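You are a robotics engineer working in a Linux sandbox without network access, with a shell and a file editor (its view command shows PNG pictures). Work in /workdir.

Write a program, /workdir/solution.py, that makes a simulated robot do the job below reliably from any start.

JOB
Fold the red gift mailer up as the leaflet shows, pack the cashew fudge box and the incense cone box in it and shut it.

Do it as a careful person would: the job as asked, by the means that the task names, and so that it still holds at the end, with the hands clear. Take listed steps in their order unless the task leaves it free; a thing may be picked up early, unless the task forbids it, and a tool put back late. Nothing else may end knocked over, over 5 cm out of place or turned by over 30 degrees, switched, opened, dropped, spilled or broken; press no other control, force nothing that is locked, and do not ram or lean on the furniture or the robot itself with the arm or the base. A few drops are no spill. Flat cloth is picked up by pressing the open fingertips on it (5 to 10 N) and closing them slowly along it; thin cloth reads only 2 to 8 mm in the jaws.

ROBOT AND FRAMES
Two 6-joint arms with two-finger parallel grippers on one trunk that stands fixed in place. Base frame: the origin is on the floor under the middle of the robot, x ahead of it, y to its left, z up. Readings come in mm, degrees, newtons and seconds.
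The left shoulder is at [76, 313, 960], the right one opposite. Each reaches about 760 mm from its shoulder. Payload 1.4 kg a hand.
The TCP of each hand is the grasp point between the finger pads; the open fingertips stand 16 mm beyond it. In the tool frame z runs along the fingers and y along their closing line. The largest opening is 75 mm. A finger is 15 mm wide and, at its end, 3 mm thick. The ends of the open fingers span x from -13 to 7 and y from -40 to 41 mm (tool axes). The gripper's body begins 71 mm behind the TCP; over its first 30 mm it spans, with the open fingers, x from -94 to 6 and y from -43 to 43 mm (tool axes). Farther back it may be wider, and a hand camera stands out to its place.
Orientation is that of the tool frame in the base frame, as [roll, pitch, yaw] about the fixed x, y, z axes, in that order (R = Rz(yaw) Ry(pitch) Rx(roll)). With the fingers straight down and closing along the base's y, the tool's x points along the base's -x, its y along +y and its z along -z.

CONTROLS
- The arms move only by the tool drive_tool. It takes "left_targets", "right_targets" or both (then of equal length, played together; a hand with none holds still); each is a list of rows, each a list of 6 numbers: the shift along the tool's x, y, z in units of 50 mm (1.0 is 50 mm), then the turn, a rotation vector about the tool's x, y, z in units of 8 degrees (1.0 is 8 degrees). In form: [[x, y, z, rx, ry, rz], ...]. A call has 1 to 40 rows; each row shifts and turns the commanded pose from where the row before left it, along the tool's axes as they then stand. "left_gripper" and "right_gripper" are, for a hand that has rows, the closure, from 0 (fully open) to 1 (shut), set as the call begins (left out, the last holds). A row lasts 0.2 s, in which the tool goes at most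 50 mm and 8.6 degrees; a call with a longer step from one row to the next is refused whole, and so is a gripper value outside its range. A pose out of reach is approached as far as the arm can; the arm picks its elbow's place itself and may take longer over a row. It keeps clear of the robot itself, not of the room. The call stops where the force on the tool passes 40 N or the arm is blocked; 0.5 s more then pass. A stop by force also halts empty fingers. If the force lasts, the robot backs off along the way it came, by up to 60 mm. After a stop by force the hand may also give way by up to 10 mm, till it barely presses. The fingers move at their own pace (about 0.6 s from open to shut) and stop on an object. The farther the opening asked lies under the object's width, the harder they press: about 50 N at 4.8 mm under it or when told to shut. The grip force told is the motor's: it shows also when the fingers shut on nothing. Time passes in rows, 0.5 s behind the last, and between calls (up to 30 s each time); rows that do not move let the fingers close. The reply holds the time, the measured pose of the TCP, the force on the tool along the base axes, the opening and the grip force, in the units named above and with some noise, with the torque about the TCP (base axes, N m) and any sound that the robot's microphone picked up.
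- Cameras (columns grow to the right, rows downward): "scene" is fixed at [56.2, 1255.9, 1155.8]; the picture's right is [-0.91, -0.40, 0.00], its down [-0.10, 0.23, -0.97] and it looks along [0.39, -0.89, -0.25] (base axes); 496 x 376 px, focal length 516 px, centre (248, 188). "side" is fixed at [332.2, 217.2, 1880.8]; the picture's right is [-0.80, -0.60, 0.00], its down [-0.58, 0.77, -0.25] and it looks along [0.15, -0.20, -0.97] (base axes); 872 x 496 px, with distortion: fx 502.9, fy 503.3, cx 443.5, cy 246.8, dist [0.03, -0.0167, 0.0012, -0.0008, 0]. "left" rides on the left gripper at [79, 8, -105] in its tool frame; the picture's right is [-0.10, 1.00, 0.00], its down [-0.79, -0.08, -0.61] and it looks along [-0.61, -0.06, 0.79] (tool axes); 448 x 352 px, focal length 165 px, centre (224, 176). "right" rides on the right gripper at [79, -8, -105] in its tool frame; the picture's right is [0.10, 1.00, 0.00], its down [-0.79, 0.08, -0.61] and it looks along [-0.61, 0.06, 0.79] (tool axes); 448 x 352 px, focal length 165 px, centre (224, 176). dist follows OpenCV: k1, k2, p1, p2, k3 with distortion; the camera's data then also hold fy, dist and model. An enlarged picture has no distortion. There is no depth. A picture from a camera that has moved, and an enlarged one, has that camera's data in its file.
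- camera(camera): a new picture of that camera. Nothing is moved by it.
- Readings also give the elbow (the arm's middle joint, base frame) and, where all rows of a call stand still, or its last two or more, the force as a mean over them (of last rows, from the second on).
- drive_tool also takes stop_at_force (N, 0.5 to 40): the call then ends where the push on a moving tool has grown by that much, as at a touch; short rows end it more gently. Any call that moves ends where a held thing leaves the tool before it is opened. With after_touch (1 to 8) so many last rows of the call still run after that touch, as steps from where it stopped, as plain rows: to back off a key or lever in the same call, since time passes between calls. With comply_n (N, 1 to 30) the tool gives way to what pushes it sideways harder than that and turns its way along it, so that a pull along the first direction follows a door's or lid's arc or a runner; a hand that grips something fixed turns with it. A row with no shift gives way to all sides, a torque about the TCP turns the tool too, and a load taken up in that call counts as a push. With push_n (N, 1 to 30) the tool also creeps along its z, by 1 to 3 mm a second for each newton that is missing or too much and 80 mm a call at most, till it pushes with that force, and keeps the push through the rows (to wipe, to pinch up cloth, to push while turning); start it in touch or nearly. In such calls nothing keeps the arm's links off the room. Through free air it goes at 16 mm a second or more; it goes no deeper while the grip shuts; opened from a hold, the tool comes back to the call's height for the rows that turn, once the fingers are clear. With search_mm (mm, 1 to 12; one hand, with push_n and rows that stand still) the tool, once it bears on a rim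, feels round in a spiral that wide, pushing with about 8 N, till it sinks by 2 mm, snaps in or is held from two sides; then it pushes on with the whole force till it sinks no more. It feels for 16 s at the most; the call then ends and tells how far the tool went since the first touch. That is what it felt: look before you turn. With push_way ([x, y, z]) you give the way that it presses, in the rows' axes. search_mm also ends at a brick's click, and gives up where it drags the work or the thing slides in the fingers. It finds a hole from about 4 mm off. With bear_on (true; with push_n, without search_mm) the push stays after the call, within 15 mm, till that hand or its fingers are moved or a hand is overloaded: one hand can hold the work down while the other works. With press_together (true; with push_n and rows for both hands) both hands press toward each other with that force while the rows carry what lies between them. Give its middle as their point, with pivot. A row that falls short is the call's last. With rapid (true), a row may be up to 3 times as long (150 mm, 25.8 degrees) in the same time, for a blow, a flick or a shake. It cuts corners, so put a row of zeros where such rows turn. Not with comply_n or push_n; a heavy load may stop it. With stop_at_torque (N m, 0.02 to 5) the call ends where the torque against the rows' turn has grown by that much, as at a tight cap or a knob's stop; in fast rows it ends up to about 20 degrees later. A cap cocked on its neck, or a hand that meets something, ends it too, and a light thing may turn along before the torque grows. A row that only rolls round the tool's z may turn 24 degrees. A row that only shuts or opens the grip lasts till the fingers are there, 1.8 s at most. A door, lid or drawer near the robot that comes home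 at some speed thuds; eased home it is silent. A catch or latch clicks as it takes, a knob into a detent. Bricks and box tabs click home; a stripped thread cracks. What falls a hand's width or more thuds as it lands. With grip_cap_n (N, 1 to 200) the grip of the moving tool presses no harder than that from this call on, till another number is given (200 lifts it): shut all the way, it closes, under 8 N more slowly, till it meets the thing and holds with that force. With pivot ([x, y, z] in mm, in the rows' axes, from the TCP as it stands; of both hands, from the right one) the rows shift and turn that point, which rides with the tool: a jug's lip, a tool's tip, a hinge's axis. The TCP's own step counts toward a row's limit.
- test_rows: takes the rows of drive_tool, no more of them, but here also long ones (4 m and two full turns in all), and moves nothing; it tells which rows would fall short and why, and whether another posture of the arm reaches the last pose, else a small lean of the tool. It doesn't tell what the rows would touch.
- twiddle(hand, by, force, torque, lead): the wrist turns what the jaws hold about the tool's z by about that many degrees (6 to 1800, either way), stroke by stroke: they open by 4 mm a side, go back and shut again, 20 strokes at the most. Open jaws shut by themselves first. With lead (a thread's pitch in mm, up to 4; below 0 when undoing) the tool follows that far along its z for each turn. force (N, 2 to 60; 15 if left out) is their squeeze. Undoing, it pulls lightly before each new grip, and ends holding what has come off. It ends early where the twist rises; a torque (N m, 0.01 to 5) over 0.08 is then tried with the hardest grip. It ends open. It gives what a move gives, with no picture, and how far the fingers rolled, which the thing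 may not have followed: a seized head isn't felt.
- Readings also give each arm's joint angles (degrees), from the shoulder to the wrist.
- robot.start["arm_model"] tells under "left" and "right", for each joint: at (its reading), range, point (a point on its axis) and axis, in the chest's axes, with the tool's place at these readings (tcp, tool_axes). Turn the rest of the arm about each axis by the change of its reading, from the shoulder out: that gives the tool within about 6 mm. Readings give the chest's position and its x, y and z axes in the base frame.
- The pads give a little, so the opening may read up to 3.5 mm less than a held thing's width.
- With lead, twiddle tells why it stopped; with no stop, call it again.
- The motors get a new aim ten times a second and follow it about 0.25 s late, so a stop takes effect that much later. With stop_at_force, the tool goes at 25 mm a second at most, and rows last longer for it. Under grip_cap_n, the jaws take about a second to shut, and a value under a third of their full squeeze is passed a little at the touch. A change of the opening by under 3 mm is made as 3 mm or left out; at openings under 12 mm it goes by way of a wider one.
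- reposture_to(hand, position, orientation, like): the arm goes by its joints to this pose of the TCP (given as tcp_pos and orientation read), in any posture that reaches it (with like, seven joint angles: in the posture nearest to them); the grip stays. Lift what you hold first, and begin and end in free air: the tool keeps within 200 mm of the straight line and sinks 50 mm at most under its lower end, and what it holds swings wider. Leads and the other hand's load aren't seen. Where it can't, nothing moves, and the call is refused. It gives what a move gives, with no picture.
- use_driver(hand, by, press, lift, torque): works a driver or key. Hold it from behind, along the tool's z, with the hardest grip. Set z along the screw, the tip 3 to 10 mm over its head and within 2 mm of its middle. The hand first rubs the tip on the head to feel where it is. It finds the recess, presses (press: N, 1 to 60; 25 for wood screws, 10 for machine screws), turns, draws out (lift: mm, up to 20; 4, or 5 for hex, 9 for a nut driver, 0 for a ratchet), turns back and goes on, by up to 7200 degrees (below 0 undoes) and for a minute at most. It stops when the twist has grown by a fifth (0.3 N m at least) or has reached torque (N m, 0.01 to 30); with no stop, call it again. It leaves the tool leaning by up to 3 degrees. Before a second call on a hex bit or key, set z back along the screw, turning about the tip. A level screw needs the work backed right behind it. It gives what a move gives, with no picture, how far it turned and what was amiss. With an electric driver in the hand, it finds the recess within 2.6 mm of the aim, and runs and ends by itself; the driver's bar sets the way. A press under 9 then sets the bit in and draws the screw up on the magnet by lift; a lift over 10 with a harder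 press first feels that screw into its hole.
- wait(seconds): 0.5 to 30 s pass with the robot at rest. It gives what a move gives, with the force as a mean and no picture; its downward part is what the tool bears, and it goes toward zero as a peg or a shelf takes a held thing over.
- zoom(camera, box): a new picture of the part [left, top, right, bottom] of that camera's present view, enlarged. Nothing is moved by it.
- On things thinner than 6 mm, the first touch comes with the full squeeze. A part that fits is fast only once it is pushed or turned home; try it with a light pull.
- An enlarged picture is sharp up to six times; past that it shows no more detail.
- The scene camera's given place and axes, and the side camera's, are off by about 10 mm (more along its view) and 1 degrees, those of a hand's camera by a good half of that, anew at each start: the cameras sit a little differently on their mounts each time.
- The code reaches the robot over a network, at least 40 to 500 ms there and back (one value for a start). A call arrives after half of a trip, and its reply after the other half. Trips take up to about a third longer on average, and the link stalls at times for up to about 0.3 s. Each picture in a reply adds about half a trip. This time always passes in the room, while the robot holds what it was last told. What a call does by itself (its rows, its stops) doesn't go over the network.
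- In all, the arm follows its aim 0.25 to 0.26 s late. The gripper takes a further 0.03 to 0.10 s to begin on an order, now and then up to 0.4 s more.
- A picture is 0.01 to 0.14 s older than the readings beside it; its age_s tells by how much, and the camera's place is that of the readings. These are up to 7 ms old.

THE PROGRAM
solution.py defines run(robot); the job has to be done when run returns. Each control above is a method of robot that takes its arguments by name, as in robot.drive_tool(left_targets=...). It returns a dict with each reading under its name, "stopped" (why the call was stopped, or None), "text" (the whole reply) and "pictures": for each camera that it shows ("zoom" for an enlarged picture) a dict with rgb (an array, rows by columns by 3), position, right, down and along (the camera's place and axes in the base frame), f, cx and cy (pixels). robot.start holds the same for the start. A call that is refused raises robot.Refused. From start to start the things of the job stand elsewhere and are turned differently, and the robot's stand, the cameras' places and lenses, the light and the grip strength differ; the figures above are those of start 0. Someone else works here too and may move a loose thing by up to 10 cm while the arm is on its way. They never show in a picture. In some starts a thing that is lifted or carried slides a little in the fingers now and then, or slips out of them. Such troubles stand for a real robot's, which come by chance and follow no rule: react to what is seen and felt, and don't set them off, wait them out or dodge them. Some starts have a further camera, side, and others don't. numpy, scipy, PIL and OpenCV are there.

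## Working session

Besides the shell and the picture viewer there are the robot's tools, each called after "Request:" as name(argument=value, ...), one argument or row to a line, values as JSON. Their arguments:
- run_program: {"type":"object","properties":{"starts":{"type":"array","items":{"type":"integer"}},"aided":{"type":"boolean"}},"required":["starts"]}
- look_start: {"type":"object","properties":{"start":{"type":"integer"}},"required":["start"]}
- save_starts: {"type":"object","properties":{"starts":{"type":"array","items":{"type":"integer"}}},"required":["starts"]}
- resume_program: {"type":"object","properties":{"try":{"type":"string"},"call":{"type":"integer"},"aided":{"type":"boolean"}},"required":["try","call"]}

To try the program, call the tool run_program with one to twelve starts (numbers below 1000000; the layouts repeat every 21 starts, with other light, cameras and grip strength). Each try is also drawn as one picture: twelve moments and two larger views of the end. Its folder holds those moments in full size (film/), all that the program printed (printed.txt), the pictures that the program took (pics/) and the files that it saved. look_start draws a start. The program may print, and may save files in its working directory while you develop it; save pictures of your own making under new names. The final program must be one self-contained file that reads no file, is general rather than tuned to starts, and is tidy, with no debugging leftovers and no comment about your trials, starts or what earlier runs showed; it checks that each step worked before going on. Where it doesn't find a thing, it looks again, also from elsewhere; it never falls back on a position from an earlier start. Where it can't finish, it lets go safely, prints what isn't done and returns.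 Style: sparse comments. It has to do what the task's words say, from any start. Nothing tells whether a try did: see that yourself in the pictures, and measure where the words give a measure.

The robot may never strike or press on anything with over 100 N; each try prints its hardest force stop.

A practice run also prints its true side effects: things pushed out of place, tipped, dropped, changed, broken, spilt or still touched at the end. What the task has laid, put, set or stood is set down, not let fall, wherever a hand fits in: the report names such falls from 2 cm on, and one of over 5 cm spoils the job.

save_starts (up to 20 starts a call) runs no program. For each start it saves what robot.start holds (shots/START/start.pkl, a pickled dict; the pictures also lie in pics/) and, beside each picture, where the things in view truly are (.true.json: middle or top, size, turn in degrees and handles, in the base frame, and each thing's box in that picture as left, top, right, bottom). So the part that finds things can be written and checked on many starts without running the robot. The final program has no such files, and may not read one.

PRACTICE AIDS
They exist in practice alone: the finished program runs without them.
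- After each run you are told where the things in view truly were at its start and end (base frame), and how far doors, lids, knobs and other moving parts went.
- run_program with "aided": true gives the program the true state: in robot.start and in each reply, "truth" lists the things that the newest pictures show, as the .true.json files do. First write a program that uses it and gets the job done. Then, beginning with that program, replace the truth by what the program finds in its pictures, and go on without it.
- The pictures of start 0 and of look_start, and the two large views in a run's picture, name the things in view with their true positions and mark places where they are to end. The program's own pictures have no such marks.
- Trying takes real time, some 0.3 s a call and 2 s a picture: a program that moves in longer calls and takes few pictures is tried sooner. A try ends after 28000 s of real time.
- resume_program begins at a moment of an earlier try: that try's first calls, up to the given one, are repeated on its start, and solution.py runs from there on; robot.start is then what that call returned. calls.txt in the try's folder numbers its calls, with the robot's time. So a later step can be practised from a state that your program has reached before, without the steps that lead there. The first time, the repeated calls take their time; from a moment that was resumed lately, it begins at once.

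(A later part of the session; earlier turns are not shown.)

```bash
cd /workdir; cat dev/y1.py; echo ------; diff <(cat dev/y1.py) /tmp/r.py
```

```text
def drag(M1):
    M0=J.mailer.place; G=pose(lean(0,0,180),(-137,0,3))
    L.opening=75; L.point=TIP; go(left=shift(0,0,70)@M0@G)
    b.move(L,shift(0,0,8)@M0@G,(M0@G,-20*EZ))
    W=np.array([blend(M0,M1,f)@G for f in np.linspace(0,1,9)]); D=unit(np.gradient(W[:,:3,3],axis=0))
    b.move(L,*[(T,7.5*d-20*EZ) for T,d in zip(W,D)],step=4)
    T=L.tool()@shift(TIP); b.move(L,(T,-14*EZ),T,shift(0,0,70)@T)
    J.mailer.place=flat_pose(*(T@inv(G))[:2,3],yaw_of(T@inv(G)),M0[2,3]); log(mline(J.mailer)); J.look([L])
def hold(a,p,H,f=(0,0,-20)):
    P=J.at; a.opening=0; a.point=TIP
    b.move(a,P((*p,12),H),P((*p,4),H,(0,0,-5)),P((*p,4),H,f))
def release(a,up=90):
    T=a.tool()@shift(a.point); b.move(a,(T,a.force*(0,0,.7)),T,shift(0,0,up)@T)
class Crank:
    def __init__(s,arm,hinge,bearing,edge):
        s.arm=arm; s.C=J.at((*hinge,1.5),about(2,bearing-90)); s.edge=edge-bearing+90; s.s=-cosd(s.edge); s.S=[]
    def Q(s,t,c=0,y=0): return about(2,y*s.s)@lean(90,t,s.edge)@about(1,c)
    def arc(s,a,rr,Q,along=0,across=0,down=0):
        e=vec(0,-cosd(a),sind(a)); n=vec(0,sind(a),cosd(a)); return s.C@pose(s.Q(*Q),rr*e-down*EZ),s.C[:3,:3]@(across*n-along*e)
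    def rep(s):
        p=carry(inv(s.C),s.arm.at()); F=s.C[:3,:3].T@s.arm.push(); e=unit(p*(0,1,1))
        out=(atand(p[2],-p[1]),norm(p[1:]),-F@e,F@(0,e[2],-e[1])); s.S.append('%.1f/%.1f(%.0f,%.1f)'%out); return out
    def flush(s): log(r.n,*s.S); s.S=[]
    def ready(s,length,px=5):
        s.arm.opening=75; s.arm.point=vec(px,-37.5*s.s,16); return s.arc(0,length+8,(5,),down=-60)[0]
    def scoop(s,length,h,N,f=.7,Qs=((3,-25,8),(15,-25,0),(30,-24,-6),(46,-20,-10)),px=-5,q=(4.5,0,6)):
        A=s.arm
        b.move(A,s.ready(length,px),s.arc(0,length+7,q,down=-6)); b.move(A,s.arc(0,length+7,q,0,-2,1.5),s.arc(0,length+1,q,3,-2,1.5),s.arc(0,length-1,q,N,-2,1.5),step=3)
        a,r0,al,ac=s.rep()
        b.move(A,s.arc(0,r0,q,N,0),s.arc(0,r0,q,N,f,-h),step=3); s.rep()
        for q in Qs:
            b.move(A,s.arc(0,r0,q,N,f,-h),turn=3); a,rr,al,ac=s.rep()
        tipzoom(A,60); s.flush(); return rr*cosd(a)<r0-6
def now(k): return r.truth.get(k,{'now':0})['now']
def on(panel,p,Rm):
    return J.mailer.poses()[panel]@pose(Rm,p)
def grab(a,T,opening=45,back=55):
    a.opening=opening; a.point=TIP; J.travel(a,T@shift(0,0,-back)); b.move(a,T,step=8); b.grip(a,0,4); log(r.n,'grab',a.width)
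def letgo(a,opening=40,back=55):
    b.grip(a,opening); b.move(a,a.tool(a.goal)@shift(a.point)@shift(0,0,-back))
def tow(a,M1):
    M0=J.mailer.place; G=inv(M0)@a.tool(a.goal)@shift(a.point)
    b.move(a,*[blend(M0,M1,f)@G for f in np.linspace(0,1,7)[1:]],step=10,turn=5); J.mailer.place=M1
def park(a):
    J.go(a,PARK)
def crease(name,v=0,u=0):
    parent,h,ax,_=PANELS[name]; return J.mailer.poses()[parent]@pose(np.c_[ax,np.cross(EZ,ax),EZ],h+(u,v,0))
def arcp(C,a,rr,Q,f=0):
    return pose(J.mailer.place[:3,:3]@Q,carry(C,rr*vec(0,cosd(a),sind(a)))),C[:3,:3]@vec(0,-sind(a),cosd(a))*f
def arcr(C,A):
    p=carry(inv(C),A.at()); F=C[:3,:3].T@A.push(); e=unit(p*(0,1,1)); log(r.n,'arc %.1f/%.1f x%.0f (%.1f,%.1f)'%(atand(p[2],p[1])%360,norm(p[1:]),p[0],-F@e,F@(0,-e[2],e[1])))
def back():
    P=J.at; U=-40; k=Crank(L,(U,61.5),-90,180); H=lean(90,52,180); R.opening=0; R.point=TIP
    J.travel(L,k.ready(239.3,-5)); J.travel(R,P((U,-22,70),H)); see(); k=Crank(L,(U,61.5),-90,180); hold(R,(U,-22),H,(0,3,-22))
    k.scoop(239.3,12,5,.6)
    b.move(L,*[k.arc(*w) for w in ((8,236,(50,-20,-8),2,1.5),(20,230,(52,-25,-3),1.5,2),(35,222,(50,-25),1,2),(50,220,(45,-25),0,1),(68,220,(45,-25),0,1))],step=8,turn=3); k.rep(); k.flush(); tipzoom(L,150)
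    b.move(L,*[k.arc(a,220,(48,-25)) for a in (55,40,22)],k.arc(22,262,(48,-25))); L.point=TIP; b.grip(L,0); ck('Bup')
    q=(50,-33)
    b.move(L,k.arc(21,262,q),*[k.arc(a,215,q,0,(a-20)/60) for a in np.linspace(21,92,8)],k.arc(90,140,q,1,2),k.arc(88,62,q,2,4)); show('B90',B=90); k.rep(); tipzoom(L,150)
    for i in range(2):
        b.move(L,*[k.arc(a,60,(50-(a-90)/3,-20),0,4.5) for a in np.linspace(100,133,4)],step=6); show('B135',B=135); k.rep(); k.flush(); snap(0,0,80,200)
        b.move(L,*[k.arc(a,60,(50-(a-90)/3,-20),0,(a-70)/20) for a in (115,100,82)],step=8)
    b.move(L,L.tool(L.goal)@shift(0,0,-70)); release(R,70); see()
def front1():
    P=J.at; U=-70; c=Crank(R,(U,-61.5),90,180); H=lean(-90,30,180); L.opening=0; L.point=TIP
    J.travel(L,P((U+10,80,70),H)); J.travel(R,c.ready(63,-5)); J.look(); c=Crank(R,(U,-61.5),90,180); hold(L,(U+10,80),H,(0,-3,-20))
    c.scoop(63,13,5,.7)
    b.move(R,c.arc(0,57,(54,-20,-8),2,.7,-14),c.arc(0,48,(56,-15,-5),1.5,.7,-12),c.arc(0,47,(54,-12,-4),0,0,-6),step=4,turn=3); c.rep(); tipzoom(R,100); sh(R)
    release(L,35); b.move(L,P((U+10,5,40),H)); hold(L,(U+10,5),H,(0,-3,-22)); c.rep()
    b.move(R,c.arc(15,49,(50,-12,-4),1,5),c.arc(28,52,(50,-8,-3),1,6),step=4,turn=3); c.rep(); c.flush(); tipzoom(R,100)
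    b.move(R,c.arc(10,55,(48,)),c.arc(10,75,(48,)),c.arc(40,110,(40,)),step=6); release(L); J.mailer.folds['F']=20
def front2():
    P=J.at; U=-70; c=Crank(R,(U,-61.5),90,180); H=lean(-90,8,180)@about(1,-10); L.opening=R.opening=0; L.point=R.point=TIP
    J.travel(R,c.arc(40,110,(45,))[0]); J.travel(L,P((U+10,25,70),H)); see(); c=Crank(R,(U,-61.5),90,180); hold(L,(U+10,25),H,(0,-2,-20))
    b.move(R,c.arc(12,78,(46,)),c.arc(7,72,(46,)),c.arc(9,58,(46,)))
    way=lambda A,f:[c.arc(a,47,(np.interp(a,(25,90,150),(48,42,42)),),0,np.interp(a,(20,70,120,140),f)) for a in A]
    for i in range(2):
        b.move(R,*way(np.linspace(30+20*i,138,8),(0,0,4,6) if i else (0,3.5,5,6)),step=8); show('F',F=138); c.rep(); c.flush(); tipzoom(R,100)
        b.move(R,*way(np.linspace(120,50,5),(0,0,2,4)),step=12)
    b.move(R,c.arc(50,110,(30,))); release(L,80); see()
def turn(x,y,yaw):
    park(R); grab(L,on('F',(-35,-61.5-42,0),facing((0,1,0),(-1,0,0)))); tow(L,flat_pose(x,y,yaw,J.mailer.place[2,3])); letgo(L); see()
def ear(A,name,top=158,reps=2):
    s=SIDES[name[-1]]; w=WALLS[name[-2]]; C=crease(name,w*(61.5+22)); A.opening=0; A.point=TIP
    Q=lambda a:lean(90+90*s,42,-90)@about(1,np.interp(a,(0,120),(-35,0) if w<0 else (0,-35)))
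    an=np.r_[-55,np.linspace(-25,top,8)]
    W,lack=J.space(A).stroke([shift(0,0,20)@arcp(C,-35,68,Q(a))[0] if a<-50 else arcp(C,a,47,Q(a))[0] for a in an],[J.mailer.bent(**{name:max(a+14,0)}).dots() for a in an],35); log(name,'lack',lack); dbg(name,lack,W)
    F=[arcp(C,a,47,Q(a),1.5*(a>0))[1] for a in an]
    J.travel(A,W[0]); show(name); k=1
    for i in range(reps):
        b.move(A,*list(zip(W,F))[k:],step=10); arcr(C,A); tipzoom(A,120); k=5
        if not i: show('top',**{name:top+7})
        b.move(A,*W[-2:3:-1],step=16)
    b.move(A,W[4]@shift(0,0,-60)); J.mailer.folds[name]=85

def see(arms=None):
    views=[take_view(b,a) for a in arms or (L,R)]
    for k in CREASES: J.mailer.folds[k]=now(k)
    J.mailer,q=fit_mailer(views,J.mailer,{k:2 for k in CREASES if abs(now(k))>3}); log(r.line())
def need(**k):
    for n,v in k.items():
        if now(n)<v: raise Failed(n)
def best(A,T,free=30,m=None,postures=None):
    W,lack=J.space(A,postures=postures).stroke([T],[(m or J.mailer).dots()],free); dbg('best',lack,W); return J.mailer.place[:3,:3].T@W[0][:3,:3]
def jaw(A,o,*way,**k):
    A.opening=o; A.point=vec(A.point[0],np.sign(A.point[1])*o/2,16); b.move(A,*way,**k)
def W(s,v,z,Q,f=(0,0,0)): return J.at((-103.2+s,v,z),Q,f)
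def tz(tag=''):
    r.zoom(camera='left',box=[94,130,354,334]); p=carry(inv(J.mailer.place),L.at()); log(r.n,tag,(p+(103.2,0,0)).round(),(J.mailer.place[:3,:3].T@L.push()).round(),L.width,r.line(('F','B','outerL','topL','innerL','earFL','earBL')))
def pushB():
    P=J.at; pts=[(175,52)]+[(110,a) for a in (52,65,78,90)]; R.opening=0
    T=[P((u,61.5+135*cosd(a)+5,135*sind(a)),lean(170,60,-10)) for u,a in pts]
    T,lack=J.space(R).stroke(T,[J.mailer.bent(B=max(a,60)).dots() for u,a in pts],45); dbg('B',lack,T)
    J.travel(R,T[0]); b.move(R,*T[1:-1],(T[-1],J.mailer.place[:3,:3]@(0,-1,0))); return lambda:b.move(R,*T[-2::-1])
def pushF():
    P=J.at; Q=lean(140,45,-130); T=[P((60,v,z),Q) for v,z in ((-110,90),(-100,42),(-69,45))]; R.opening=0
    T,lack=J.space(R).stroke(T,[J.mailer.bent(F=a).dots() for a in (65,65,90)],35); dbg('F',lack,T)
    J.travel(R,T[0]); b.move(R,T[1],(T[2],J.mailer.place[:3,:3]@(0,2.5,0)),step=8); return lambda:b.move(R,T[1],T[0])
def press(N,tag):
    z=carry(inv(J.mailer.place),L.at())[2]; z=np.clip(z-4,24,62); o=11+np.sqrt(47**2-(68-z)**2)
    jaw(L,o,W(o-3,-12,z,lean(90,26,-90),(0,0,-N)),step=4,rest=3); tz(tag)
def lower(c):
    b.move(c.arm,*[c.arc(*w) for w in ((70,112,(30,-25)),(50,112,(45,-25)),(36,114,(52,-25)),(36,150,(50,-25)))],step=10)
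def outer(A,s):
    c=Crank(A,(s*103.2,0),90+90*s,-90); J.travel(A,c.ready(131.6,-5)); c.scoop(131.6,12,5,.6)
    b.move(A,*[c.arc(*w) for w in ((9,127,(50,-20,-8),2,1.5),(20,118,(52,-25,-3),1.5,2),(35,114,(50,-25),1,2),(50,112,(45,-25),0,1.5),(70,112,(32,-25),0,1.5),(88,112,(25,-25),0,1.5))],step=8,turn=3); c.rep(); c.flush(); tipzoom(A,130)
    lower(c); J.mailer.folds['outer'+'LR'[s>0]]=47
def move(x,y,yaw,u=-25):
    grab(L,on('F',(u,-61.5-42,0),facing((0,1,0),(-1,0,0)))); tow(L,flat_pose(x,y,yaw,J.mailer.place[2,3])); letgo(L); tipzoom(L,170); log(r.line(),'|',mline(J.mailer))
def holdL(u=-35):
    L.opening=0; L.point=TIP; H=best(L,J.at((u,-10,4),lean(50,25,-90))); J.travel(L,J.at((u,-10,70),H)); hold(L,(u,-10),H)
def QA(roll,pitch,yaw=0): return about(0,roll)@about(1,-pitch)@lean(0,0,yaw)
def liftB(A,s,ang=87,N=9,a=70):
    B0=J.mailer.folds['B']; A.opening=60; A.point=TIP
    def T(B,u=55):
        T=J.mailer.bent(B=B).poses()['tuck']@pose(facing((-s*sind(a),-cosd(a),0),(s,-1,0)),(s*u,266,0)); T[:3,:3]=about(2,-s*max(75-B,0))@T[:3,:3]; return T
    J.travel(A,T(B0,125)); b.move(A,T(B0),step=8); J.mailer.folds['B']=ang
    b.move(A,*[T(x) for x in np.linspace(B0,ang,5)[1:]]); b.grip(A,0,4); log('grab',A.width); b.move(A,(T(ang),-N*EZ))
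def servo(A,way,most,tries=3,tol=2):
    way=J.mailer.place[:3,:3]@unit(way)
    for i in range(tries):
        T=A.tool(A.goal)@shift(A.point); e=(T[:3,3]-A.at())@way; log('servo',round(e,1),A.force@way)
        if e<tol or A.force@way>most: return
        b.move(A,(T,A.force+way*min(.2*e,2.5)))
def roll1():
    L.opening=75; L.point=vec(0,-39,16); v=-29
    J.travel(L,W(-150,v,115,QA(14,25))[0]); show('pre')
    b.move(L,W(-135,v,62,QA(14,33)),W(-97,v,56,QA(14,35)),W(-74,v,80,QA(8,35),(.3,0,.3)),W(-42,v,100,QA(8,30),(.6,0,0)),W(-11,v,106,QA(8,25),(1,0,-.5)),step=9); show('90',outerL=90); tz('o90')
    b.move(L,W(9,v,104,QA(10,22),(2.2,0,-2.5)),W(22,v,97,QA(14,20),(2.8,0,-4.5)),W(30,v,87,QA(18,18),(1.5,0,-4.5)),step=5); tz('p60'); servo(L,(.5,0,-1),9); tz('p60'); ck('p60')
def roll2():
    v=-29; p=carry(inv(J.mailer.place),L.at()); s,z=p[0]+103.2,p[2]; f=J.mailer.place[:3,:3].T@L.force; ro=min(atand(z-53,36),45); o=np.hypot(z-53,36)-1.5; log(s,z,ro,o)
    b.move(L,W(s,v,z,QA(ro,18),f),turn=4); tz('rolled')
    jaw(L,(75+o)/2,W(s,v,z,QA(ro,18),f+(0,1,0)),rest=1); jaw(L,o,W(s,v,z,QA(ro,18),f+(0,2,0)),rest=2); tz('F'); show('F',outerL=90,F=88,topL=45,innerL=20); snap(-60,0,50,120); ck('Fup')
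    b.move(L,W(38,v,68,QA(ro-10,10),(0,2,-4.5)),W(38,v,55,QA(ro-10,5),(-.5,2,-5)),step=4); tz('p110'); ck('p110')
def roll3():
    v=-27; f=(-.5,0,-5)
    jaw(L,60,W(38,v,55,QA(25,3),f),rest=1); jaw(L,75,W(38,v,55,QA(20,0),f),rest=1); tz('open')
    b.move(L,*[W(38,v,56,QA(20-y/15,0,y),f) for y in (-30,-60,-90)],turn=5); tz('yawed'); show('yawed',outerL=90,F=88,topL=90,innerL=20); ck('yawed')
def squeeze():
    v=-24; Q=QA(26,0,-90)
    for ph in (125,145,162):
        s=8+35*sind(ph); jaw(L,s+3,W(s,v,68+35*cosd(ph),Q,(0,0,-4.5*sind(ph))),rest=1,step=5); tz(ph)
    jaw(L,0,W(3.5,v,32,Q,(0,0,-2)),rest=4); tz('shut'); show('shut',outerL=90,F=88,topL=90,innerL=90); snap(-60,0,50,120); ck('shut')
def fix():
    snap(0,0,80,220)
    if 'red gift mailer' in r.fresh:
        J.mailer.place=shift(2.5,1.3,.3)@r.mailer()
        for k in CREASES:
            if k in r.fresh: J.mailer.folds[k]=now(k)
    log(mline(J.mailer))
def flatten(c,rr,Q,top=161,t=20):
    A=c.arm; N=10; a=138
    for i in range(7):
        T=c.arc(min(a+6,top),rr,Q)[0]; F=c.C[:3,:3]@(0,sind(t),-cosd(t)); N=min(N+np.clip((top-a)*.5,2,6),32); b.move(A,(T,N*F),rest=1); a,r1,_,_=c.rep()
        if not rr-20<r1<rr+15: c.flush(); raise Failed('slip')
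        if a>top-1 or N>=32: break
    c.flush(); tipzoom(A,100); b.move(A,(c.arc(145,rr,Q)[0],7*F))
def back2():
    P=J.at; U=-40; k=Crank(L,(U,61.5),-90,180); H=lean(90,52,180); R.opening=0; R.point=TIP
    J.travel(L,k.ready(239.3,-5)); J.travel(R,P((U,-22,70),H)); see(); k=Crank(L,(U,61.5),-90,180); hold(R,(U,-22),H,(0,3,-22))
    k.scoop(239.3,12,5,.6)
    b.move(L,*[k.arc(*w) for w in ((8,236,(50,-20,-8),2,1.5),(20,230,(52,-25,-3),1.5,2),(35,222,(50,-25),1,2),(50,220,(45,-25),0,1),(68,220,(45,-25),0,1))],step=8,turn=3); k.rep(); k.flush()
    b.move(L,*[k.arc(a,220,(48,-25)) for a in (55,40,22)],k.arc(22,262,(48,-25))); L.point=TIP; b.grip(L,0); ck('Bup')
    q=(50,-33)
    b.move(L,k.arc(21,262,q),*[k.arc(a,215,q,0,(a-20)/60) for a in np.linspace(21,92,8)],k.arc(90,140,q,1,2),k.arc(88,58,q,2,4)); k.rep()
    b.move(L,*[k.arc(a,55,(50-(a-90)/2,-20+(a-90)/4),(a-90)/20,4.5) for a in np.linspace(100,122,3)],step=6); show('B135',B=125); k.rep(); k.flush(); tipzoom(L,100); ck('B131')
    T=R.tool()@shift(TIP); b.move(R,(T,-14*EZ),T,P((U,-60,35),H),P((U,-140,60),lean(90,58,180)),P((U+60,-215,70),lean(90,40,180))); show('out',B=135); k.rep(); J.mailer.folds['B']=150; park(R)
    b.move(L,k.arc(135,55,(28,-9),2.5,6),step=6); k.rep(); flatten(k,55,(20,-5)); show('B161',B=161,earBL=-75,earBR=-75)
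    b.move(L,*[k.arc(a,55,(50-(a-80)/2,-15),(a-85)/25,(a-85)/16) for a in (130,115,100,85)],k.arc(65,65,(50,-20)),step=6)
    b.move(L,L.tool(L.goal)@shift(0,0,-50)); J.mailer.folds|=dict(B=85,earBL=-39,earBR=-39); fix()
def front3():
    P=J.at; U=-25; c=Crank(R,(U,-61.5),90,180); L.opening=R.opening=0; L.point=R.point=TIP; H=lean(25,12,180)
    J.travel(R,c.arc(40,110,(45,))[0]); J.travel(L,P((-62,12,75),H)); hold(L,(-62,12),H,(0,-2,-20)); show('hold',F=100); show('hold',F=112)
    b.move(R,c.arc(12,78,(48,)),c.arc(7,72,(48,)),c.arc(9,58,(48,)))
    b.move(R,c.arc(10,50,(51,-4))); crank(c,np.linspace(28,136,7),48,lambda a:(52,-4),4.5); b.move(R,(c.arc(141,50,(50,-4))[0],c.C[:3,:3]@(0,4,-11))); c.rep(); c.flush(); show('F',F=141); tipzoom(R,100); ck('F140'); need(F=130)
    T=L.tool()@shift(TIP); b.move(L,(T,-14*EZ),T,P((-75,5,80),H),P((-140,0,130),lean(19,5,180))); c.rep()
    flatten(c,52,(34,-4)); show('F161',F=161,earFL=-75,earFR=-75)
    b.move(R,*[c.arc(a,50,(40,-4),(a-85)/25,(a-85)/14) for a in (130,115,100,85)],c.arc(60,55,(40,)),step=6)
    b.move(R,c.arc(60,110,(30,))); J.mailer.folds|=dict(F=85,earFL=-39,earFR=-39); fix()
def crank(c,A,rr,Q,f,most=11):
    for a in A:
        for i in range(3):
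            b.move(c.arm,c.arc(a,rr,Q(a),0,f),step=7); am,rm,_,_=c.rep(); f=np.clip(f+.15*np.radians(a-am)*rr,0,most); c.S.append('f%.1f'%f)
            if a-am<15: break
    c.flush()
def tl(x,y,e): return rot((y,-x,0))@about(2,e)@facing(-EZ,EX)
EARS={'earFL':[(-62,5,18,0),(30,10,15,0),(80,17,5,0),(150,25,-15,5)],
 'earBL':[(-62,24,0,-100),(-20,27,0,-90),(20,29,4,-75),(80,15,12,-10),(115,3,18,0),(150,-10,32,0)],
 'earFR':[(-62,-25,15,0),(30,-40,15,0),(80,-45,5,-15),(150,-50,-10,-15)],
 'earBR':[(-62,-50,-10,-90),(-20,-45,-15,-75),(20,-48,-10,-55),(80,-40,10,-5),(115,-32,14,5),(150,-30,24,0)]}
def ear2(A,name,top=150,reps=1):
    s=SIDES[name[-1]]; w=WALLS[name[-2]]; C=crease(name,w*(61.5+15)); A.opening=0; A.point=TIP; a0=J.mailer.folds[name]; K=vec(EARS[name])
    W=lambda a,rr=46,f=1:arcp(C,a,rr,tl(*[np.interp(a,K[:,0],k) for k in K.T[1:]]),f*np.interp(a,(a0-10,20,160),(0,1.5,2)))
    J.travel(A,shift(0,0,25)@W(a0-27,52)[0]); show(name); b.move(A,*[W(a) for a in np.linspace(a0-25,0,4)],step=10); show('0',**{name:10}); tipzoom(A,120); lo=20
    for i in range(reps):
        b.move(A,*[W(a) for a in np.linspace(lo,100,5)],step=10); arcr(C,A); tipzoom(A,120); lo=60
        b.move(A,*[(W(a)[0],W(a)[1]-EZ) for a in np.linspace(115,top,3)],step=8); arcr(C,A); tipzoom(A,120)
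        if not i: show('top',**{name:top+9})
        b.move(A,*[W(a,46,.3) for a in np.linspace(top-15,45,5)],step=14)
    b.move(A,shift(0,0,70)@W(45,55)[0]); J.mailer.folds[name]=80; tipzoom(A,150)
def holdR():
    R.opening=0; R.point=TIP; H=tl(-38,20,-135); J.travel(R,J.at((70,0,80),H)); hold(R,(70,0),H,(-3,1,-15)); show('holdR')
def ear3(A,name,top=150,rr=35):
    s=SIDES[name[-1]]; w=WALLS[name[-2]]; C=crease(name,w*(61.5+14)); A.opening=0; A.point=TIP; a0=min(J.mailer.folds[name],0); K=vec(EARS[name])
    W=lambda a,rr=rr,f=1:arcp(C,a,rr,tl(*[np.interp(a,K[:,0],k) for k in K.T[1:]]),f*np.interp(a,(a0,60,160),(0,1,1.3)))
    J.travel(A,shift(0,0,25)@W(a0-30,46)[0]); show(name); b.move(A,*[W(a,x) for a,x in zip(np.linspace(a0-28,20,4),np.linspace(44,rr,4))],step=10); show('0',**{name:32}); arcr(C,A); tipzoom(A,120)
    b.move(A,*[W(a) for a in np.linspace(40,100,4)],step=8); arcr(C,A); tipzoom(A,120)
    b.move(A,*[W(a) for a in np.linspace(115,top,3)],step=6); arcr(C,A); tipzoom(A,120); show('top',**{name:top+15})
    b.move(A,*[W(a,rr,0) for a in np.linspace(top-15,45,5)],shift(0,0,70)@W(45,55)[0],step=12); J.mailer.folds[name]=88; tipzoom(A,150)
EARS={'earFL':[(-62,8,20,15),(20,15,15,15),(70,15,5,15),(110,15,-5,15),(150,20,-17,15)],
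 'earBL':[(-62,20,-5,-110),(-20,24,-5,-95),(20,38,10,-75),(70,35,20,-60),(110,33,25,-42),(150,27,35,-25)],
 'earFR':[(-62,-17,15,0),(-20,-22,22,5),(20,-32,20,15),(70,-47,5,15),(110,-45,-10,0),(150,-41,-10,0)],
 'earBR':[(-62,-50,-10,-90),(-20,-45,-13,-90),(20,-41,0,-105),(70,-40,10,-120),(110,-35,25,-135),(150,-31,42,-138)]}
def holdL(u=-70):
    L.opening=0; L.point=TIP; H=tl(25,10,-90); J.travel(L,J.at((u,-5,80),H)); hold(L,(u,-5),H,(2,0,-15)); show('holdL')
def holdL(u=-52):
    L.opening=0; L.point=TIP; H=tl(25,20,195); J.travel(L,J.at((u,15,90),H)); hold(L,(u,15),H,(2,0,-15)); show('holdL')
EARS={'earFL':[(-62,10,25,15),(-20,12,30,12),(20,20,27,3),(70,30,10,0),(110,30,-7,0),(155,23,-23,0)],
 'earBL':[(-62,20,-5,-110),(-20,22,-8,-100),(20,38,3,-75),(70,38,16,-60),(110,34,26,-43),(155,28,39,-28)],
 'earFR':[(-62,-14,20,0),(-20,-17,26,0),(20,-35,30,0),(70,-48,15,-25),(110,-48,3,-45),(155,-46,-8,-55)],
 'earBR':[(-62,-50,-10,-90),(-20,-45,-13,-90),(20,-41,0,-105),(70,-40,10,-120),(110,-35,25,-135),(155,-31,42,-138)]}
def ear3(A,name,top=158,rr=40):
    s=SIDES[name[-1]]; w=WALLS[name[-2]]; C=crease(name,w*61.5); A.opening=0; A.point=TIP; a0=J.mailer.folds[name]; K=vec(EARS[name])
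    W=lambda a,rr=rr,f=1,z=None:arcp(crease(name,w*(61.5+(z or np.interp(a,(60,top),(21,10))))),a,rr,tl(*[np.interp(a,K[:,0],k) for k in K.T[1:]]),f*np.clip((a-a0)/50,0,1))
    J.travel(A,shift(0,0,20)@W(a0-30,47)[0]); show(name); an=np.arange(top,a0-25,-20.)[::-1]
    for a in an:
        b.follow(A,W(a)); arcr(C,A)
        if int(top-a) in(0,60,140): tipzoom(A,120); show(a,**{name:a+8})
    b.move(A,*[W(a,rr,0,10) for a in np.linspace(top-15,50,5)],shift(0,0,70)@W(45,55)[0],step=12); J.mailer.folds[name]=88; tipzoom(A,150)
EARS['earFL']=[(-62,10,25,15),(-20,12,30,12),(20,20,27,3),(70,30,10,0),(110,30,-3,-10),(155,27,-13,-30)]
def front4():
    P=J.at; c=Crank(R,(-25,-61.5),90,180)
    T=L.tool()@shift(TIP); b.move(L,(T,-14*EZ),T,P((-75,5,80),lean(25,12,180)),P((-140,0,130),lean(19,5,180))); c.rep()
    flatten(c,48,(34,-4),162,13); show('F161',F=161,earFL=-75,earFR=-75)
    b.move(R,*[c.arc(a,50,(40,-4),(a-85)/25,(a-85)/14) for a in (130,115,100,85)],c.arc(60,55,(40,)),step=6)
    b.move(R,c.arc(60,110,(30,))); J.mailer.folds|=dict(F=85,earFL=-39,earFR=-39); fix()
def ear3(A,name,top=160,rr=40):
    s=SIDES[name[-1]]; w=WALLS[name[-2]]; C=crease(name,w*61.5); A.opening=0; A.point=TIP; a0=J.mailer.folds[name]; K=vec(EARS[name])
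    W=lambda a,rr=None,f=1,z=None:arcp(crease(name,w*(61.5+(z or np.interp(a,(20,65,top),(13,21,10))))),a,rr or np.interp(a,(20,100),(43,38)),tl(*[np.interp(a,K[:,0],k) for k in K.T[1:]]),f*np.clip((a-a0)/50,0,1))
    J.travel(A,shift(0,0,25)@W(a0-30,47)[0]); an=np.arange(top,a0-25,-20.)[::-1]; S=[]
    for a in an:
        b.follow(A,W(a)); p=carry(inv(C),A.at()); S.append('%.0f/%.0f/%.0f:%.1f'%(atand(p[2],p[1]),norm(p[1:]),abs(p[0]),norm(A.push())))
        if int(top-a) in(0,140): show(a,**{name:a+8})
    log(name,*S); tipzoom(A,120)
    b.move(A,*[W(a,rr,0,10) for a in np.linspace(top-15,50,5)],shift(0,0,70)@W(45,55)[0],step=12); J.mailer.folds[name]=88; tipzoom(A,150); need(**{name:70})
def holdR():
    R.opening=0; R.point=TIP; H=tl(-28,8,-140); J.travel(R,J.at((25,-15,90),H)); hold(R,(25,-15),H,(-2,0,-20)); show('holdR')
def untl(T):
    Q=J.mailer.place[:3,:3].T@T[:3,:3]; t=np.degrees(np.arccos(-Q[2,2]))*unit(Q[:2,2]); E=rot((t[1],-t[0],0)).T@Q; return '(%.0f,%.0f,%.0f)'%(*t,yaw_of(E))
def earplan(A,name,top=160):
    s=SIDES[name[-1]]; w=WALLS[name[-2]]; A.opening=0; A.point=TIP; a0=J.mailer.folds[name]; K=vec(EARS[name]); an=np.arange(top,a0-25,-20.)[::-1]
    W=lambda a,rr,z:arcp(crease(name,w*(61.5+z)),a,rr,tl(*[np.interp(a,K[:,0],k) for k in K.T[1:]]),np.clip((a-a0)/50,0,1))
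    return np.r_[a0-30,an],[W(a0-30,47,38)]+[W(a,np.interp(a,(20,100),(43,38)),np.interp(a,(20,65,top),(13,21,10))) for a in an]
def earq(A,*names): return [A.angles(T@shift(-TIP)) for n in names for T,_ in earplan(A,n)[1]]
def ear3(A,name,top=160):
    an,W=earplan(A,name,top); O=b.other(A); a0=J.mailer.folds[name]; C=crease(name,WALLS[name[-2]]*61.5)
    Ts=ease(A,[T for T,_ in W],[J.mailer.bent(**{name:max(a+8,a0)}) for a in an],O,[O.goal]); W=list(zip(Ts,[F for _,F in W])); S=[]; say(name,*[untl(T) for T in Ts[::2]],untl(Ts[-1]))
    J.travel(A,Ts[0])
    for a,w in zip(an[1:],W[1:]):
        b.follow(A,w); p=carry(inv(C),A.at()); S.append('%.0f/%.0f/%.0f:%.1f'%(atand(p[2],p[1]),norm(p[1:]),abs(p[0]),norm(A.push())))
        if int(top-a) in(0,140): show(a,A,**{name:a+8})
    log(name,*S); tipzoom(A,120)
    back=[shift(0,0,max(Ts[-1][2,3]-T[2,3],-5)*(a>85))@T for a,T in zip(an,Ts) if a>45][::-1]
    b.move(A,*back,shift(0,0,60)@back[-1]@shift(0,0,-20),step=12); J.mailer.folds[name]=88; tipzoom(A,150); need(**{name:70})
def holder(A,p,H,qs,N=20):
    A.opening=0; A.point=TIP; T=ease(A,[J.at((*p,4),H)],[J.mailer],b.other(A),qs+[b.other(A).goal],45)[0]; H=J.mailer.place[:3,:3].T@T[:3,:3]; say('hold',untl(T))
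    J.travel(A,J.at((*p,90),H)); hold(A,p,H,(2*A.side,0,-N)); show('hold',A)
def say(*a): log(*a)
def clamp(A,u,t):
    grab(A,J.at((u,-61.5,40),tl(t,0,180 if A is L else 0)),40,50); show('clamp',A)
def tow2(A,x,y,yaw):
    M0=J.mailer.place; M1=flat_pose(x,y,yaw,M0[2,3]); G=inv(M0)@A.tool(A.goal)@shift(A.point)
    b.move(A,*[blend(M0,M1,f)@G for f in np.linspace(0,1,7)],step=10,turn=5); J.mailer.place=M1; show('tow',A)
def bear(A,f=(0,0,-15)):
    b.move(A,(A.tool(A.goal)@shift(A.point),J.mailer.place[:3,:3]@f))
def roll(A,n):
    s=SIDES[n]; v=-8; A.opening=56; A.point=vec(0,s*28,16); keys=['F','B']+[k+n for k in('outer','top','inner','earF','earB')]
    W=lambda d,z,t=0,f=(0,0):J.at((s*(103.2-d),v,z),about(1,s*t)@lean(90,26,-90),(-s*f[0],0,f[1]))
    def rep(tag,z=1):
        if z: r.zoom(camera=A.name,box=[94,130,354,334])
        p=carry(inv(J.mailer.place),A.at()); F=J.mailer.place[:3,:3].T@A.push(); log(r.n,tag,'%.0f,%.0f,%.0f'%(103.2-s*p[0],p[1],p[2]),(F*(-s,1,1)).round(),A.width,r.line(keys) if z else '')
    t0=12*(s>0)
    J.travel(A,W(-140,110,25)[0]); b.move(A,W(-128,64,28),W(-99,60,28),W(-76,82,28,(.3,.3)),W(-44,100,24,(.6,0)),W(-8,105,18,(1,-.5)),step=9); show('90',A,**{'outer'+n:90}); rep('o90')
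    for w in (W(10,104,14,(2.2,-2)),W(24,98,8+t0/2,(2.8,-3.5)),W(35,88,4+t0,(2,-4)),W(41,76,t0,(1,-4)),W(42,65,t0,(0,-4))): b.follow(A,w,most=5,step=5); rep('over',0)
    rep('over'); show('over',A,**{'outer'+n:90,'top'+n:50,'inner'+n:45}); ck('over'+n); need(**{'outer'+n:80})
    for ph in (115,135,150,162):
        d=8+35*sind(ph); A.opening=d+3; A.point=vec(0,s*A.opening/2,16); b.move(A,W(d,68+35*cosd(ph),t0*sind(ph),(0,-4*sind(ph))),rest=1,step=5); rep(ph)
    A.opening=5; A.point=TIP; b.move(A,W(3.5,32),rest=4); rep('shut'); show('shut',A,**{'outer'+n:90,'top'+n:90,'inner'+n:90}); ck('shut'+n)
    b.grip(A,40); b.move(A,W(3.5,110)); J.mailer.folds|={k:90 for k in keys}; rep('free')
def seat(A,n):
    s=SIDES[n]; A.opening=0; A.point=TIP; Q=tl(0,24,-90)
    W=lambda z,N=0:J.at((s*98,0,z),Q,(0,0,-N))
    b.move(A,W(90),W(70),step=6); b.settle(A); sh(A); tipzoom(A,40)
    for N in (6,14,24): b.move(A,W(66,N),rest=1); sh(A); tipzoom(A,40)
    b.move(A,W(66),W(100)); tipzoom(A,60)
def peek(A,p,half=38):
    v=View(CAMS[A.name]); v.T=A.eye(); x,y=v.project(carry(J.mailer.place,p)); r.zoom(camera=A.name,box=[int(x-half),int(y-half*.786),int(x+half),int(y+half*.786)])
------
317a318,332
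> def run(robot):
>     begin(robot); fix(); A=L; s=-1; n='L'; v=-2; keys=['F','B']+[k+n for k in('outer','top','inner')]
>     W=lambda d,z,t=0,f=(0,0):J.at((s*(103.2-d),v,z),about(1,s*t)@lean(90,26,-90),(-s*f[0],0,f[1]))
>     def rep(tag,z=1):
>         if z: r.zoom(camera=A.name,box=[174,130,274,209])
>         p=carry(inv(J.mailer.place),A.at()); F=J.mailer.place[:3,:3].T@A.push(); log(r.n,tag,'%.0f,%.0f,%.0f'%(103.2-s*p[0],p[1],p[2]),(F*(-s,1,1)).round(),A.width,b.reply['left_gripper_force'],r.line(keys) if z else '')
>     for o in (8.8,8,7):
>         b.grip(A,24); b.move(A,*[W(1,95)]*(o>8.5),W(0,36),step=8,rest=1)
>         b.grip(A,o,6); rep('shut')
>         for N in (8,18):
>             b.move(A,W(0,22,0,(0,-N)),step=3,rest=1); rep(N)
>             if A.at()[2]<762: break
>         b.move(A,W(0,22))
>         if now('topL')>78: break
>     b.grip(A,32); b.move(A,W(1,100)); rep('free'); ck('L')
```

```bash
cd /workdir; cat src/a_core.py src/b_arm.py
```

```text
import cv2
import numpy as np
from scipy.ndimage import distance_transform_edt
from scipy.optimize import least_squares
from scipy.spatial import cKDTree
from scipy.spatial.transform import Rotation

HANDS = ("left", "right")
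EX, EY, EZ = np.eye(3)


class Failed(Exception):
    pass


# ---------------------------------------------------------------- geometry

def vec(*a):
    return np.array(a if len(a) > 1 else a[0], float)


def norm(v):
    return np.linalg.norm(v, axis=-1)


def unit(v):
    v = vec(v)
    return v / np.maximum(norm(v), 1e-9)[..., None]


def sind(a):
    return np.sin(np.radians(a))


def cosd(a):
    return np.cos(np.radians(a))


def atand(y, x):
    return np.degrees(np.arctan2(y, x))


def wrap(a):
    return (a + 180) % 360 - 180


def rot(v):
    return Rotation.from_rotvec(np.radians(v)).as_matrix()


def rotvec(R):
    return np.degrees(Rotation.from_matrix(R).as_rotvec())


def about(axis, a):
    """Turn by a (degrees, may be an array) about coordinate axis 0, 1 or 2."""
    a = np.asarray(a, float)
    i, j = (axis + 1) % 3, (axis + 2) % 3
    R = np.zeros(a.shape + (3, 3))
    R[..., axis, axis] = 1
    R[..., i, i] = R[..., j, j] = cosd(a)
    R[..., j, i] = sind(a)
    R[..., i, j] = -R[..., j, i]
    return R


def pose(R=np.eye(3), p=(0, 0, 0)):
    p = vec(p)
    T = np.zeros(np.broadcast_shapes(R.shape[:-2], p.shape[:-1]) + (4, 4))
    T[..., :3, :3], T[..., :3, 3], T[..., 3, 3] = R, p, 1
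    return T


def shift(*p):
    return pose(p=vec(*p))


def nudge(x):
    return pose(rot(x[3:6]), x[:3])


def flat_pose(x, y, yaw, z=0.0):
    return pose(about(2, yaw), (x, y, z))


def yaw_of(T):
    return atand(T[1, 0], T[0, 0])


def inv(T):
    R = np.swapaxes(T[..., :3, :3], -1, -2)
    return pose(R, -(R @ T[..., :3, 3:])[..., 0])


def carry(T, P):
    return vec(P) @ T[:3, :3].T + T[:3, 3]


def blend(S, T, f):
    R = S[:3, :3] @ rot(f * rotvec(S[:3, :3].T @ T[:3, :3]))
    return pose(R, S[:3, 3] + f * (T[:3, 3] - S[:3, 3]))


def facing(z, x):
    """Tool axes with the fingers along z and their straight edge toward x."""
    z = unit(z)
    x = unit(vec(x) - z * (z @ vec(x)))
    return np.c_[x, np.cross(z, x), z]


# -------------------------------------------------------------------- arms

JOINTS = [0, 1, 3, 4, 5, 6]
LOWEST = vec(-140, -60, 24, -85, 6, -114)
HIGHEST = vec(165, 112, 168, 85, 174, 114)
STIFFNESS = vec(1.4, 1.4, 1.4, 0.175, 0.175, 0.175)  # N m per degree
FLANGE = vec([[0, 0, 1], [0, 1, 0], [-1, 0, 0]])
WRIST = vec(-44, 0, -166.3)
TIP = vec(0, 0, 16)

# Error model of an arm: base pose, joint zeros, play, sag and camera mount.
ERROR_MEAN = np.r_[np.zeros(12), 0, .1, .05, .15, .12, .2, 0, .02, .02, .35, .35, 0, np.zeros(6)]
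ERROR_SPREAD = np.r_[8, 8, 8, 1, 1.2, 1, .7, 1.2, 1.2, 2.5, 2.5, 2.5,
                     .15, .01, .01, .1, .1, .2, .001, .03, .03, .2, .2, .001, 7, 7, 9, .6, .6, .6]


class Arm:
    def __init__(self, name, model, chest):
        self.name = name
        self.side = 1 if name == "left" else -1
        self.root = vec(*model["point"][0][:2], model["point"][1][2]) + chest
        self.error = ERROR_MEAN.copy()
        self.trim = np.zeros(3)
        self.mount = np.eye(4)
        self.q = self.goal = self.sent = None
        self.way = np.zeros(6)
        self.bias = np.zeros(6)
        self.force = np.zeros(3)
        self.point = TIP
        self.opening = self.width = 75.0

    def chain(self, q):
        """Tool pose, joint points and joint axes of the ideal arm."""
        q = np.moveaxis(vec(q), -1, 0)
        R1 = about(2, -self.side * q[0])
        R2, R3, R4 = (R1 @ about(1, a) for a in (q[1], q[1] + q[2] - 90, q[1] + q[2] + q[3] - 90))
        R5 = R4 @ about(2, self.side * (q[4] - 90))
        R = R5 @ about(0, -self.side * q[5]) @ FLANGE
        shoulder = self.root + 20 * R1[..., 0]
        elbow = shoulder + 264 * R2[..., 2]
        cuff = elbow + R3 @ vec(245, 0, 60)
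        wrist = cuff + 74 * R4[..., 0]
        points = np.stack([self.root + 0 * elbow, shoulder, elbow, cuff, wrist, wrist], -2)
        axes = np.stack([-self.side * R1[..., 2], R1[..., 1], R1[..., 1], R1[..., 1],
                         self.side * R4[..., 2], -self.side * R5[..., 0]], -2)
        return pose(R, wrist - R @ WRIST), points, axes

    def solve(self, T):
        """Joint angles of the ideal arm; the elbow reads under its limit where T is too far."""
        R = T[..., :3, :3]
        w = T[..., :3, 3] + R @ WRIST - self.root
        turn = atand(w[..., 1], w[..., 0])
        L = about(2, -turn) @ R @ FLANGE.T
        pitch = atand(-L[..., 2, 0], L[..., 0, 0])
        swing = np.degrees(np.arcsin(np.clip(L[..., 1, 0], -1, 1)))
        roll = atand(-L[..., 1, 2], L[..., 1, 1])
        r = np.hypot(w[..., 0], w[..., 1]) - 20 - 74 * cosd(pitch)
        z = w[..., 2] + 74 * sind(pitch)
        fore = np.hypot(245, 60)
        c = (r * r + z * z - 264 ** 2 - fore ** 2) / (2 * 264 * fore)
        bend = np.degrees(np.arccos(np.clip(c, -1, 1)))
        q2 = atand(r, z) - atand(fore * sind(bend), 264 + fore * cosd(bend))
        q3 = bend + atand(60, 245)
        return np.stack([-self.side * turn, q2, q3 - 100 * np.maximum(c - 1, 0), pitch + 90 - q2 - q3,
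                         90 + self.side * swing, -self.side * roll], -1)

    def weight(self, q):
        """Torque of gravity on each joint."""
        T, P, X = self.chain(q)
        P = np.moveaxis(P, -2, 0)
        hand = T[..., :3, 3] + T[..., :3, :3] @ vec(-42, 0, -92)
        links = [(0, P[0]), (1.24, (P[1] + P[2]) / 2), (.85, (P[2] + P[3]) / 2),
                 (.46, (P[3] + 3 * P[4]) / 4), (.35, P[4]), (.55, hand)]
        arms = np.stack([sum(m * (c - P[i]) for m, c in links[i:]) for i in range(6)], -2)
        return 9.81e-3 * (X[..., 1] * arms[..., 0] - X[..., 0] * arms[..., 1])

    def slack(self, q, way, error):
        load = self.weight(q)
        play = np.tanh(load / 0.02)
        play[..., 0] = way
        return error[6:12] + error[12:18] * play + error[18:24] * load

    def footing(self, error):
        return shift(self.root) @ nudge(error[:6]) @ shift(-self.root)

    def model(self, q, way, error):
        return self.footing(error) @ self.chain(q + self.slack(q, way, error))[0]

    def tool(self, q=None):
        """Where the tool truly is at the motor angles q."""
        return shift(self.trim) @ self.model(self.q if q is None else q, 0, self.error)

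    def angles(self, T):
        q = self.solve(inv(shift(self.trim) @ self.footing(self.error)) @ T)
        return q - self.slack(q - self.error[6:12], 0, self.error)

    def eye(self, q=None):
        return self.tool(q) @ self.mount @ nudge(self.error[24:])

    def at(self, point=None):
        return carry(self.tool(), self.point if point is None else point)

    def lever(self, q, point):
        """Motion of a tool point (m) per radian of each joint."""
        T, P, X = self.chain(q)
        return np.cross(X, carry(T, point) - P) / 1000

    def friction(self, q):
        return vec(.37, .45 + .115 * abs(self.weight(q)[1]), 1, .9, .8, .7)

    def command(self, q, force):
        """Motor aims that hold q against friction while the tool pushes with force."""
        aim = q + self.way * self.friction(q) - vec(0, .25, 0, .1, 0, 0) + self.bias
        aim += self.lever(q, self.point) @ force / STIFFNESS
        return np.clip(aim, LOWEST - 2.5, HIGHEST + 2.5)

    def push(self):
        """Force that the tool exerts, from how far the three big joints trail their aims."""
        lag = (self.sent - self.q - self.way * self.friction(self.q) + vec(0, .25, 0, .1, 0, 0)) * STIFFNESS
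        trust = 1 / (STIFFNESS * self.friction(self.q))
        return np.linalg.lstsq(self.lever(self.q, self.point) * trust[:, None], lag * trust, rcond=None)[0]


def room_in_joints(q):
    return np.minimum(q - LOWEST, HIGHEST - q).min(-1)


class Body:
    """Moves both arms along true poses, making up for their friction and softness."""

    def __init__(self, robot):
        self.robot = robot
        start = robot.start
        self.arms = {h: Arm(h, start["arm_model"][h], np.round(start["chest position"])) for h in HANDS}
        self.left, self.right = self.arms.values()
        self.heard = ""
        self.read(start)
        for h, arm in self.arms.items():
            arm.goal = arm.sent = arm.q
            picture = start["pictures"][h]
            arm.mount = inv(arm.chain(arm.q)[0]) @ pose(facing(picture["along"], picture["right"]), picture["position"])

    def other(self, arm):
        return self.right if arm is self.left else self.left

    def read(self, reply):
        for h, arm in self.arms.items():
            R = Rotation.from_euler("xyz", reply[h + "_orientation"], degrees=True).as_matrix()
            arm.q = arm.solve(pose(R, reply[h + "_tcp_pos"]))
            arm.width = reply[h + "_gripper_width"]
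        self.reply = reply

    def reposture(self, arm, q):
        T = arm.chain(q)[0]
        angles = Rotation.from_matrix(T[:3, :3]).as_euler("xyz", degrees=True)
        self.read(self.robot.reposture_to(hand=arm.name, position=T[:3, 3].tolist(), orientation=angles.tolist(),
                                          like=np.insert(q, 2, 0).tolist()))
        arm.way = np.clip((q - arm.q) / arm.friction(q), -1, 1)
        arm.sent, arm.goal = q, arm.q

    def drive(self, plans, rest=0, fade=3, **options):
        """plans: for each arm a list of (motor angles, force), one for each row."""
        count = max(1, max(len(p) for p in plans.values()) + rest)
        aims = {}
        for arm, plan in plans.items():
            aims[arm] = [arm.sent]
            for i in range(count):
                q, arm.force = plan[min(i, len(plan) - 1)] if plan else (arm.goal, arm.force)
                arm.way = np.clip(arm.way + (q - arm.goal) / 0.12, -1, 1)
                arm.bias *= np.exp(-np.abs(q - arm.goal) / fade)
                arm.goal = q
                aims[arm].append(arm.command(q, arm.force))
        rows = {arm: [] for arm in plans}
        for i in range(count):
            for parts in range(1, 40):
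                steps = {}
                for arm in plans:
                    T = arm.chain(np.linspace(aims[arm][i], aims[arm][i + 1], parts + 1))[0]
                    D = inv(T[:-1]) @ T[1:]
                    steps[arm] = np.c_[D[:, :3, 3] / 50, rotvec(D[:, :3, :3]) / 8]
                if all(norm(s.reshape(-1, 3)).max() < 0.99 for s in steps.values()):
                    break
            for arm in plans:
                rows[arm] += steps[arm].tolist()
        for arm in plans:
            arm.sent = aims[arm][-1]
        for i in range(0, len(rows[arm]), 40):
            call = dict(options)
            for arm in plans:
                call[arm.name + "_targets"] = rows[arm][i:i + 40]
                call[arm.name + "_gripper"] = float(np.clip(1 - arm.opening / 75, 0, 1))
            self.read(self.robot.drive_tool(**call))
            self.heard += self.reply["text"]
            if self.reply["stopped"] or "out of reach" in self.reply["text"]:
                for arm in plans:
                    arm.goal = arm.sent = arm.q
                    arm.way, arm.force = np.zeros(6), np.zeros(3)
                raise Failed("an arm was stopped: " + str(self.reply["stopped"] or "out of reach"))

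    def track(self, arm, way, step=12.0, turn=6.0):
        """Rows through poses of the arm's working point; each is T or (T, force)."""
        S, F = arm.tool(arm.goal) @ shift(arm.point), arm.force
        poses, forces = [], []
        for item in way:
            T, G = item if isinstance(item, tuple) else (item, np.zeros(3))
            n = int(np.ceil(max(norm(T[:3, 3] - S[:3, 3]) / step, norm(rotvec(S[:3, :3].T @ T[:3, :3])) / turn,
                                norm(G - F) / 2.5, 0.5)))
            for f in np.arange(1, n + 1) / n:
                poses.append(blend(S, T, f) @ shift(-arm.point))
                forces.append(F + f * (G - F))
            S, F = T, G
        q = arm.angles(np.array(poses))
        if room_in_joints(q).min() < -3:
            raise Failed(f"a move is beyond the {arm.name} arm's reach")
        return list(zip(q, forces))

    def move(self, arm, *way, step=12.0, turn=6.0, rest=0):
        self.drive({arm: self.track(arm, way, step, turn)}, rest)

    def follow(self, arm, *way, most=3.0, step=8.0):
        """Move from stop to stop, adding up to the force most for what the arm has trailed so far."""
        for stop in way:
            self.drive({arm: self.track(arm, [stop], step)}, fade=25)
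            arm.bias += 0.6 * (arm.goal - arm.q)
            limit = most * norm(arm.lever(arm.q, arm.point)) / STIFFNESS + 0.3
            arm.bias = np.clip(arm.bias, -limit, limit)

    def swing(self, goals, rest=0):
        """Move by the joints through the given lists of angles."""
        plans = {}
        for arm, stops in goals.items():
            plans[arm], q = [], arm.goal
            for stop in stops:
                n = int(np.abs(stop - q).max() / 5) + 1
                plans[arm] += [(a, np.zeros(3)) for a in np.linspace(q, stop, n + 1)[1:]]
                q = stop
        self.drive(plans, rest)

    def settle(self, arm, within=1.2, tries=4):
        for _ in range(tries):
            if norm(arm.at() - carry(arm.tool(arm.goal), arm.point)) < within:
                return
            miss = arm.goal - arm.q
            off = np.abs(miss) * norm(arm.lever(arm.q, arm.point)) * 17.5 > within / 2
            back = off & (miss * arm.way < 0.9 * np.abs(miss))
            arm.bias = np.where(back, 0, arm.bias + 0.8 * np.clip(miss, -1, 1) * off)
            arm.way = np.where(off, np.sign(miss), arm.way)
            self.drive({arm: []})

    def grip(self, arm, opening, rest=3, **options):
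        arm.opening = opening
        self.drive({arm: []}, rest, **options)
```

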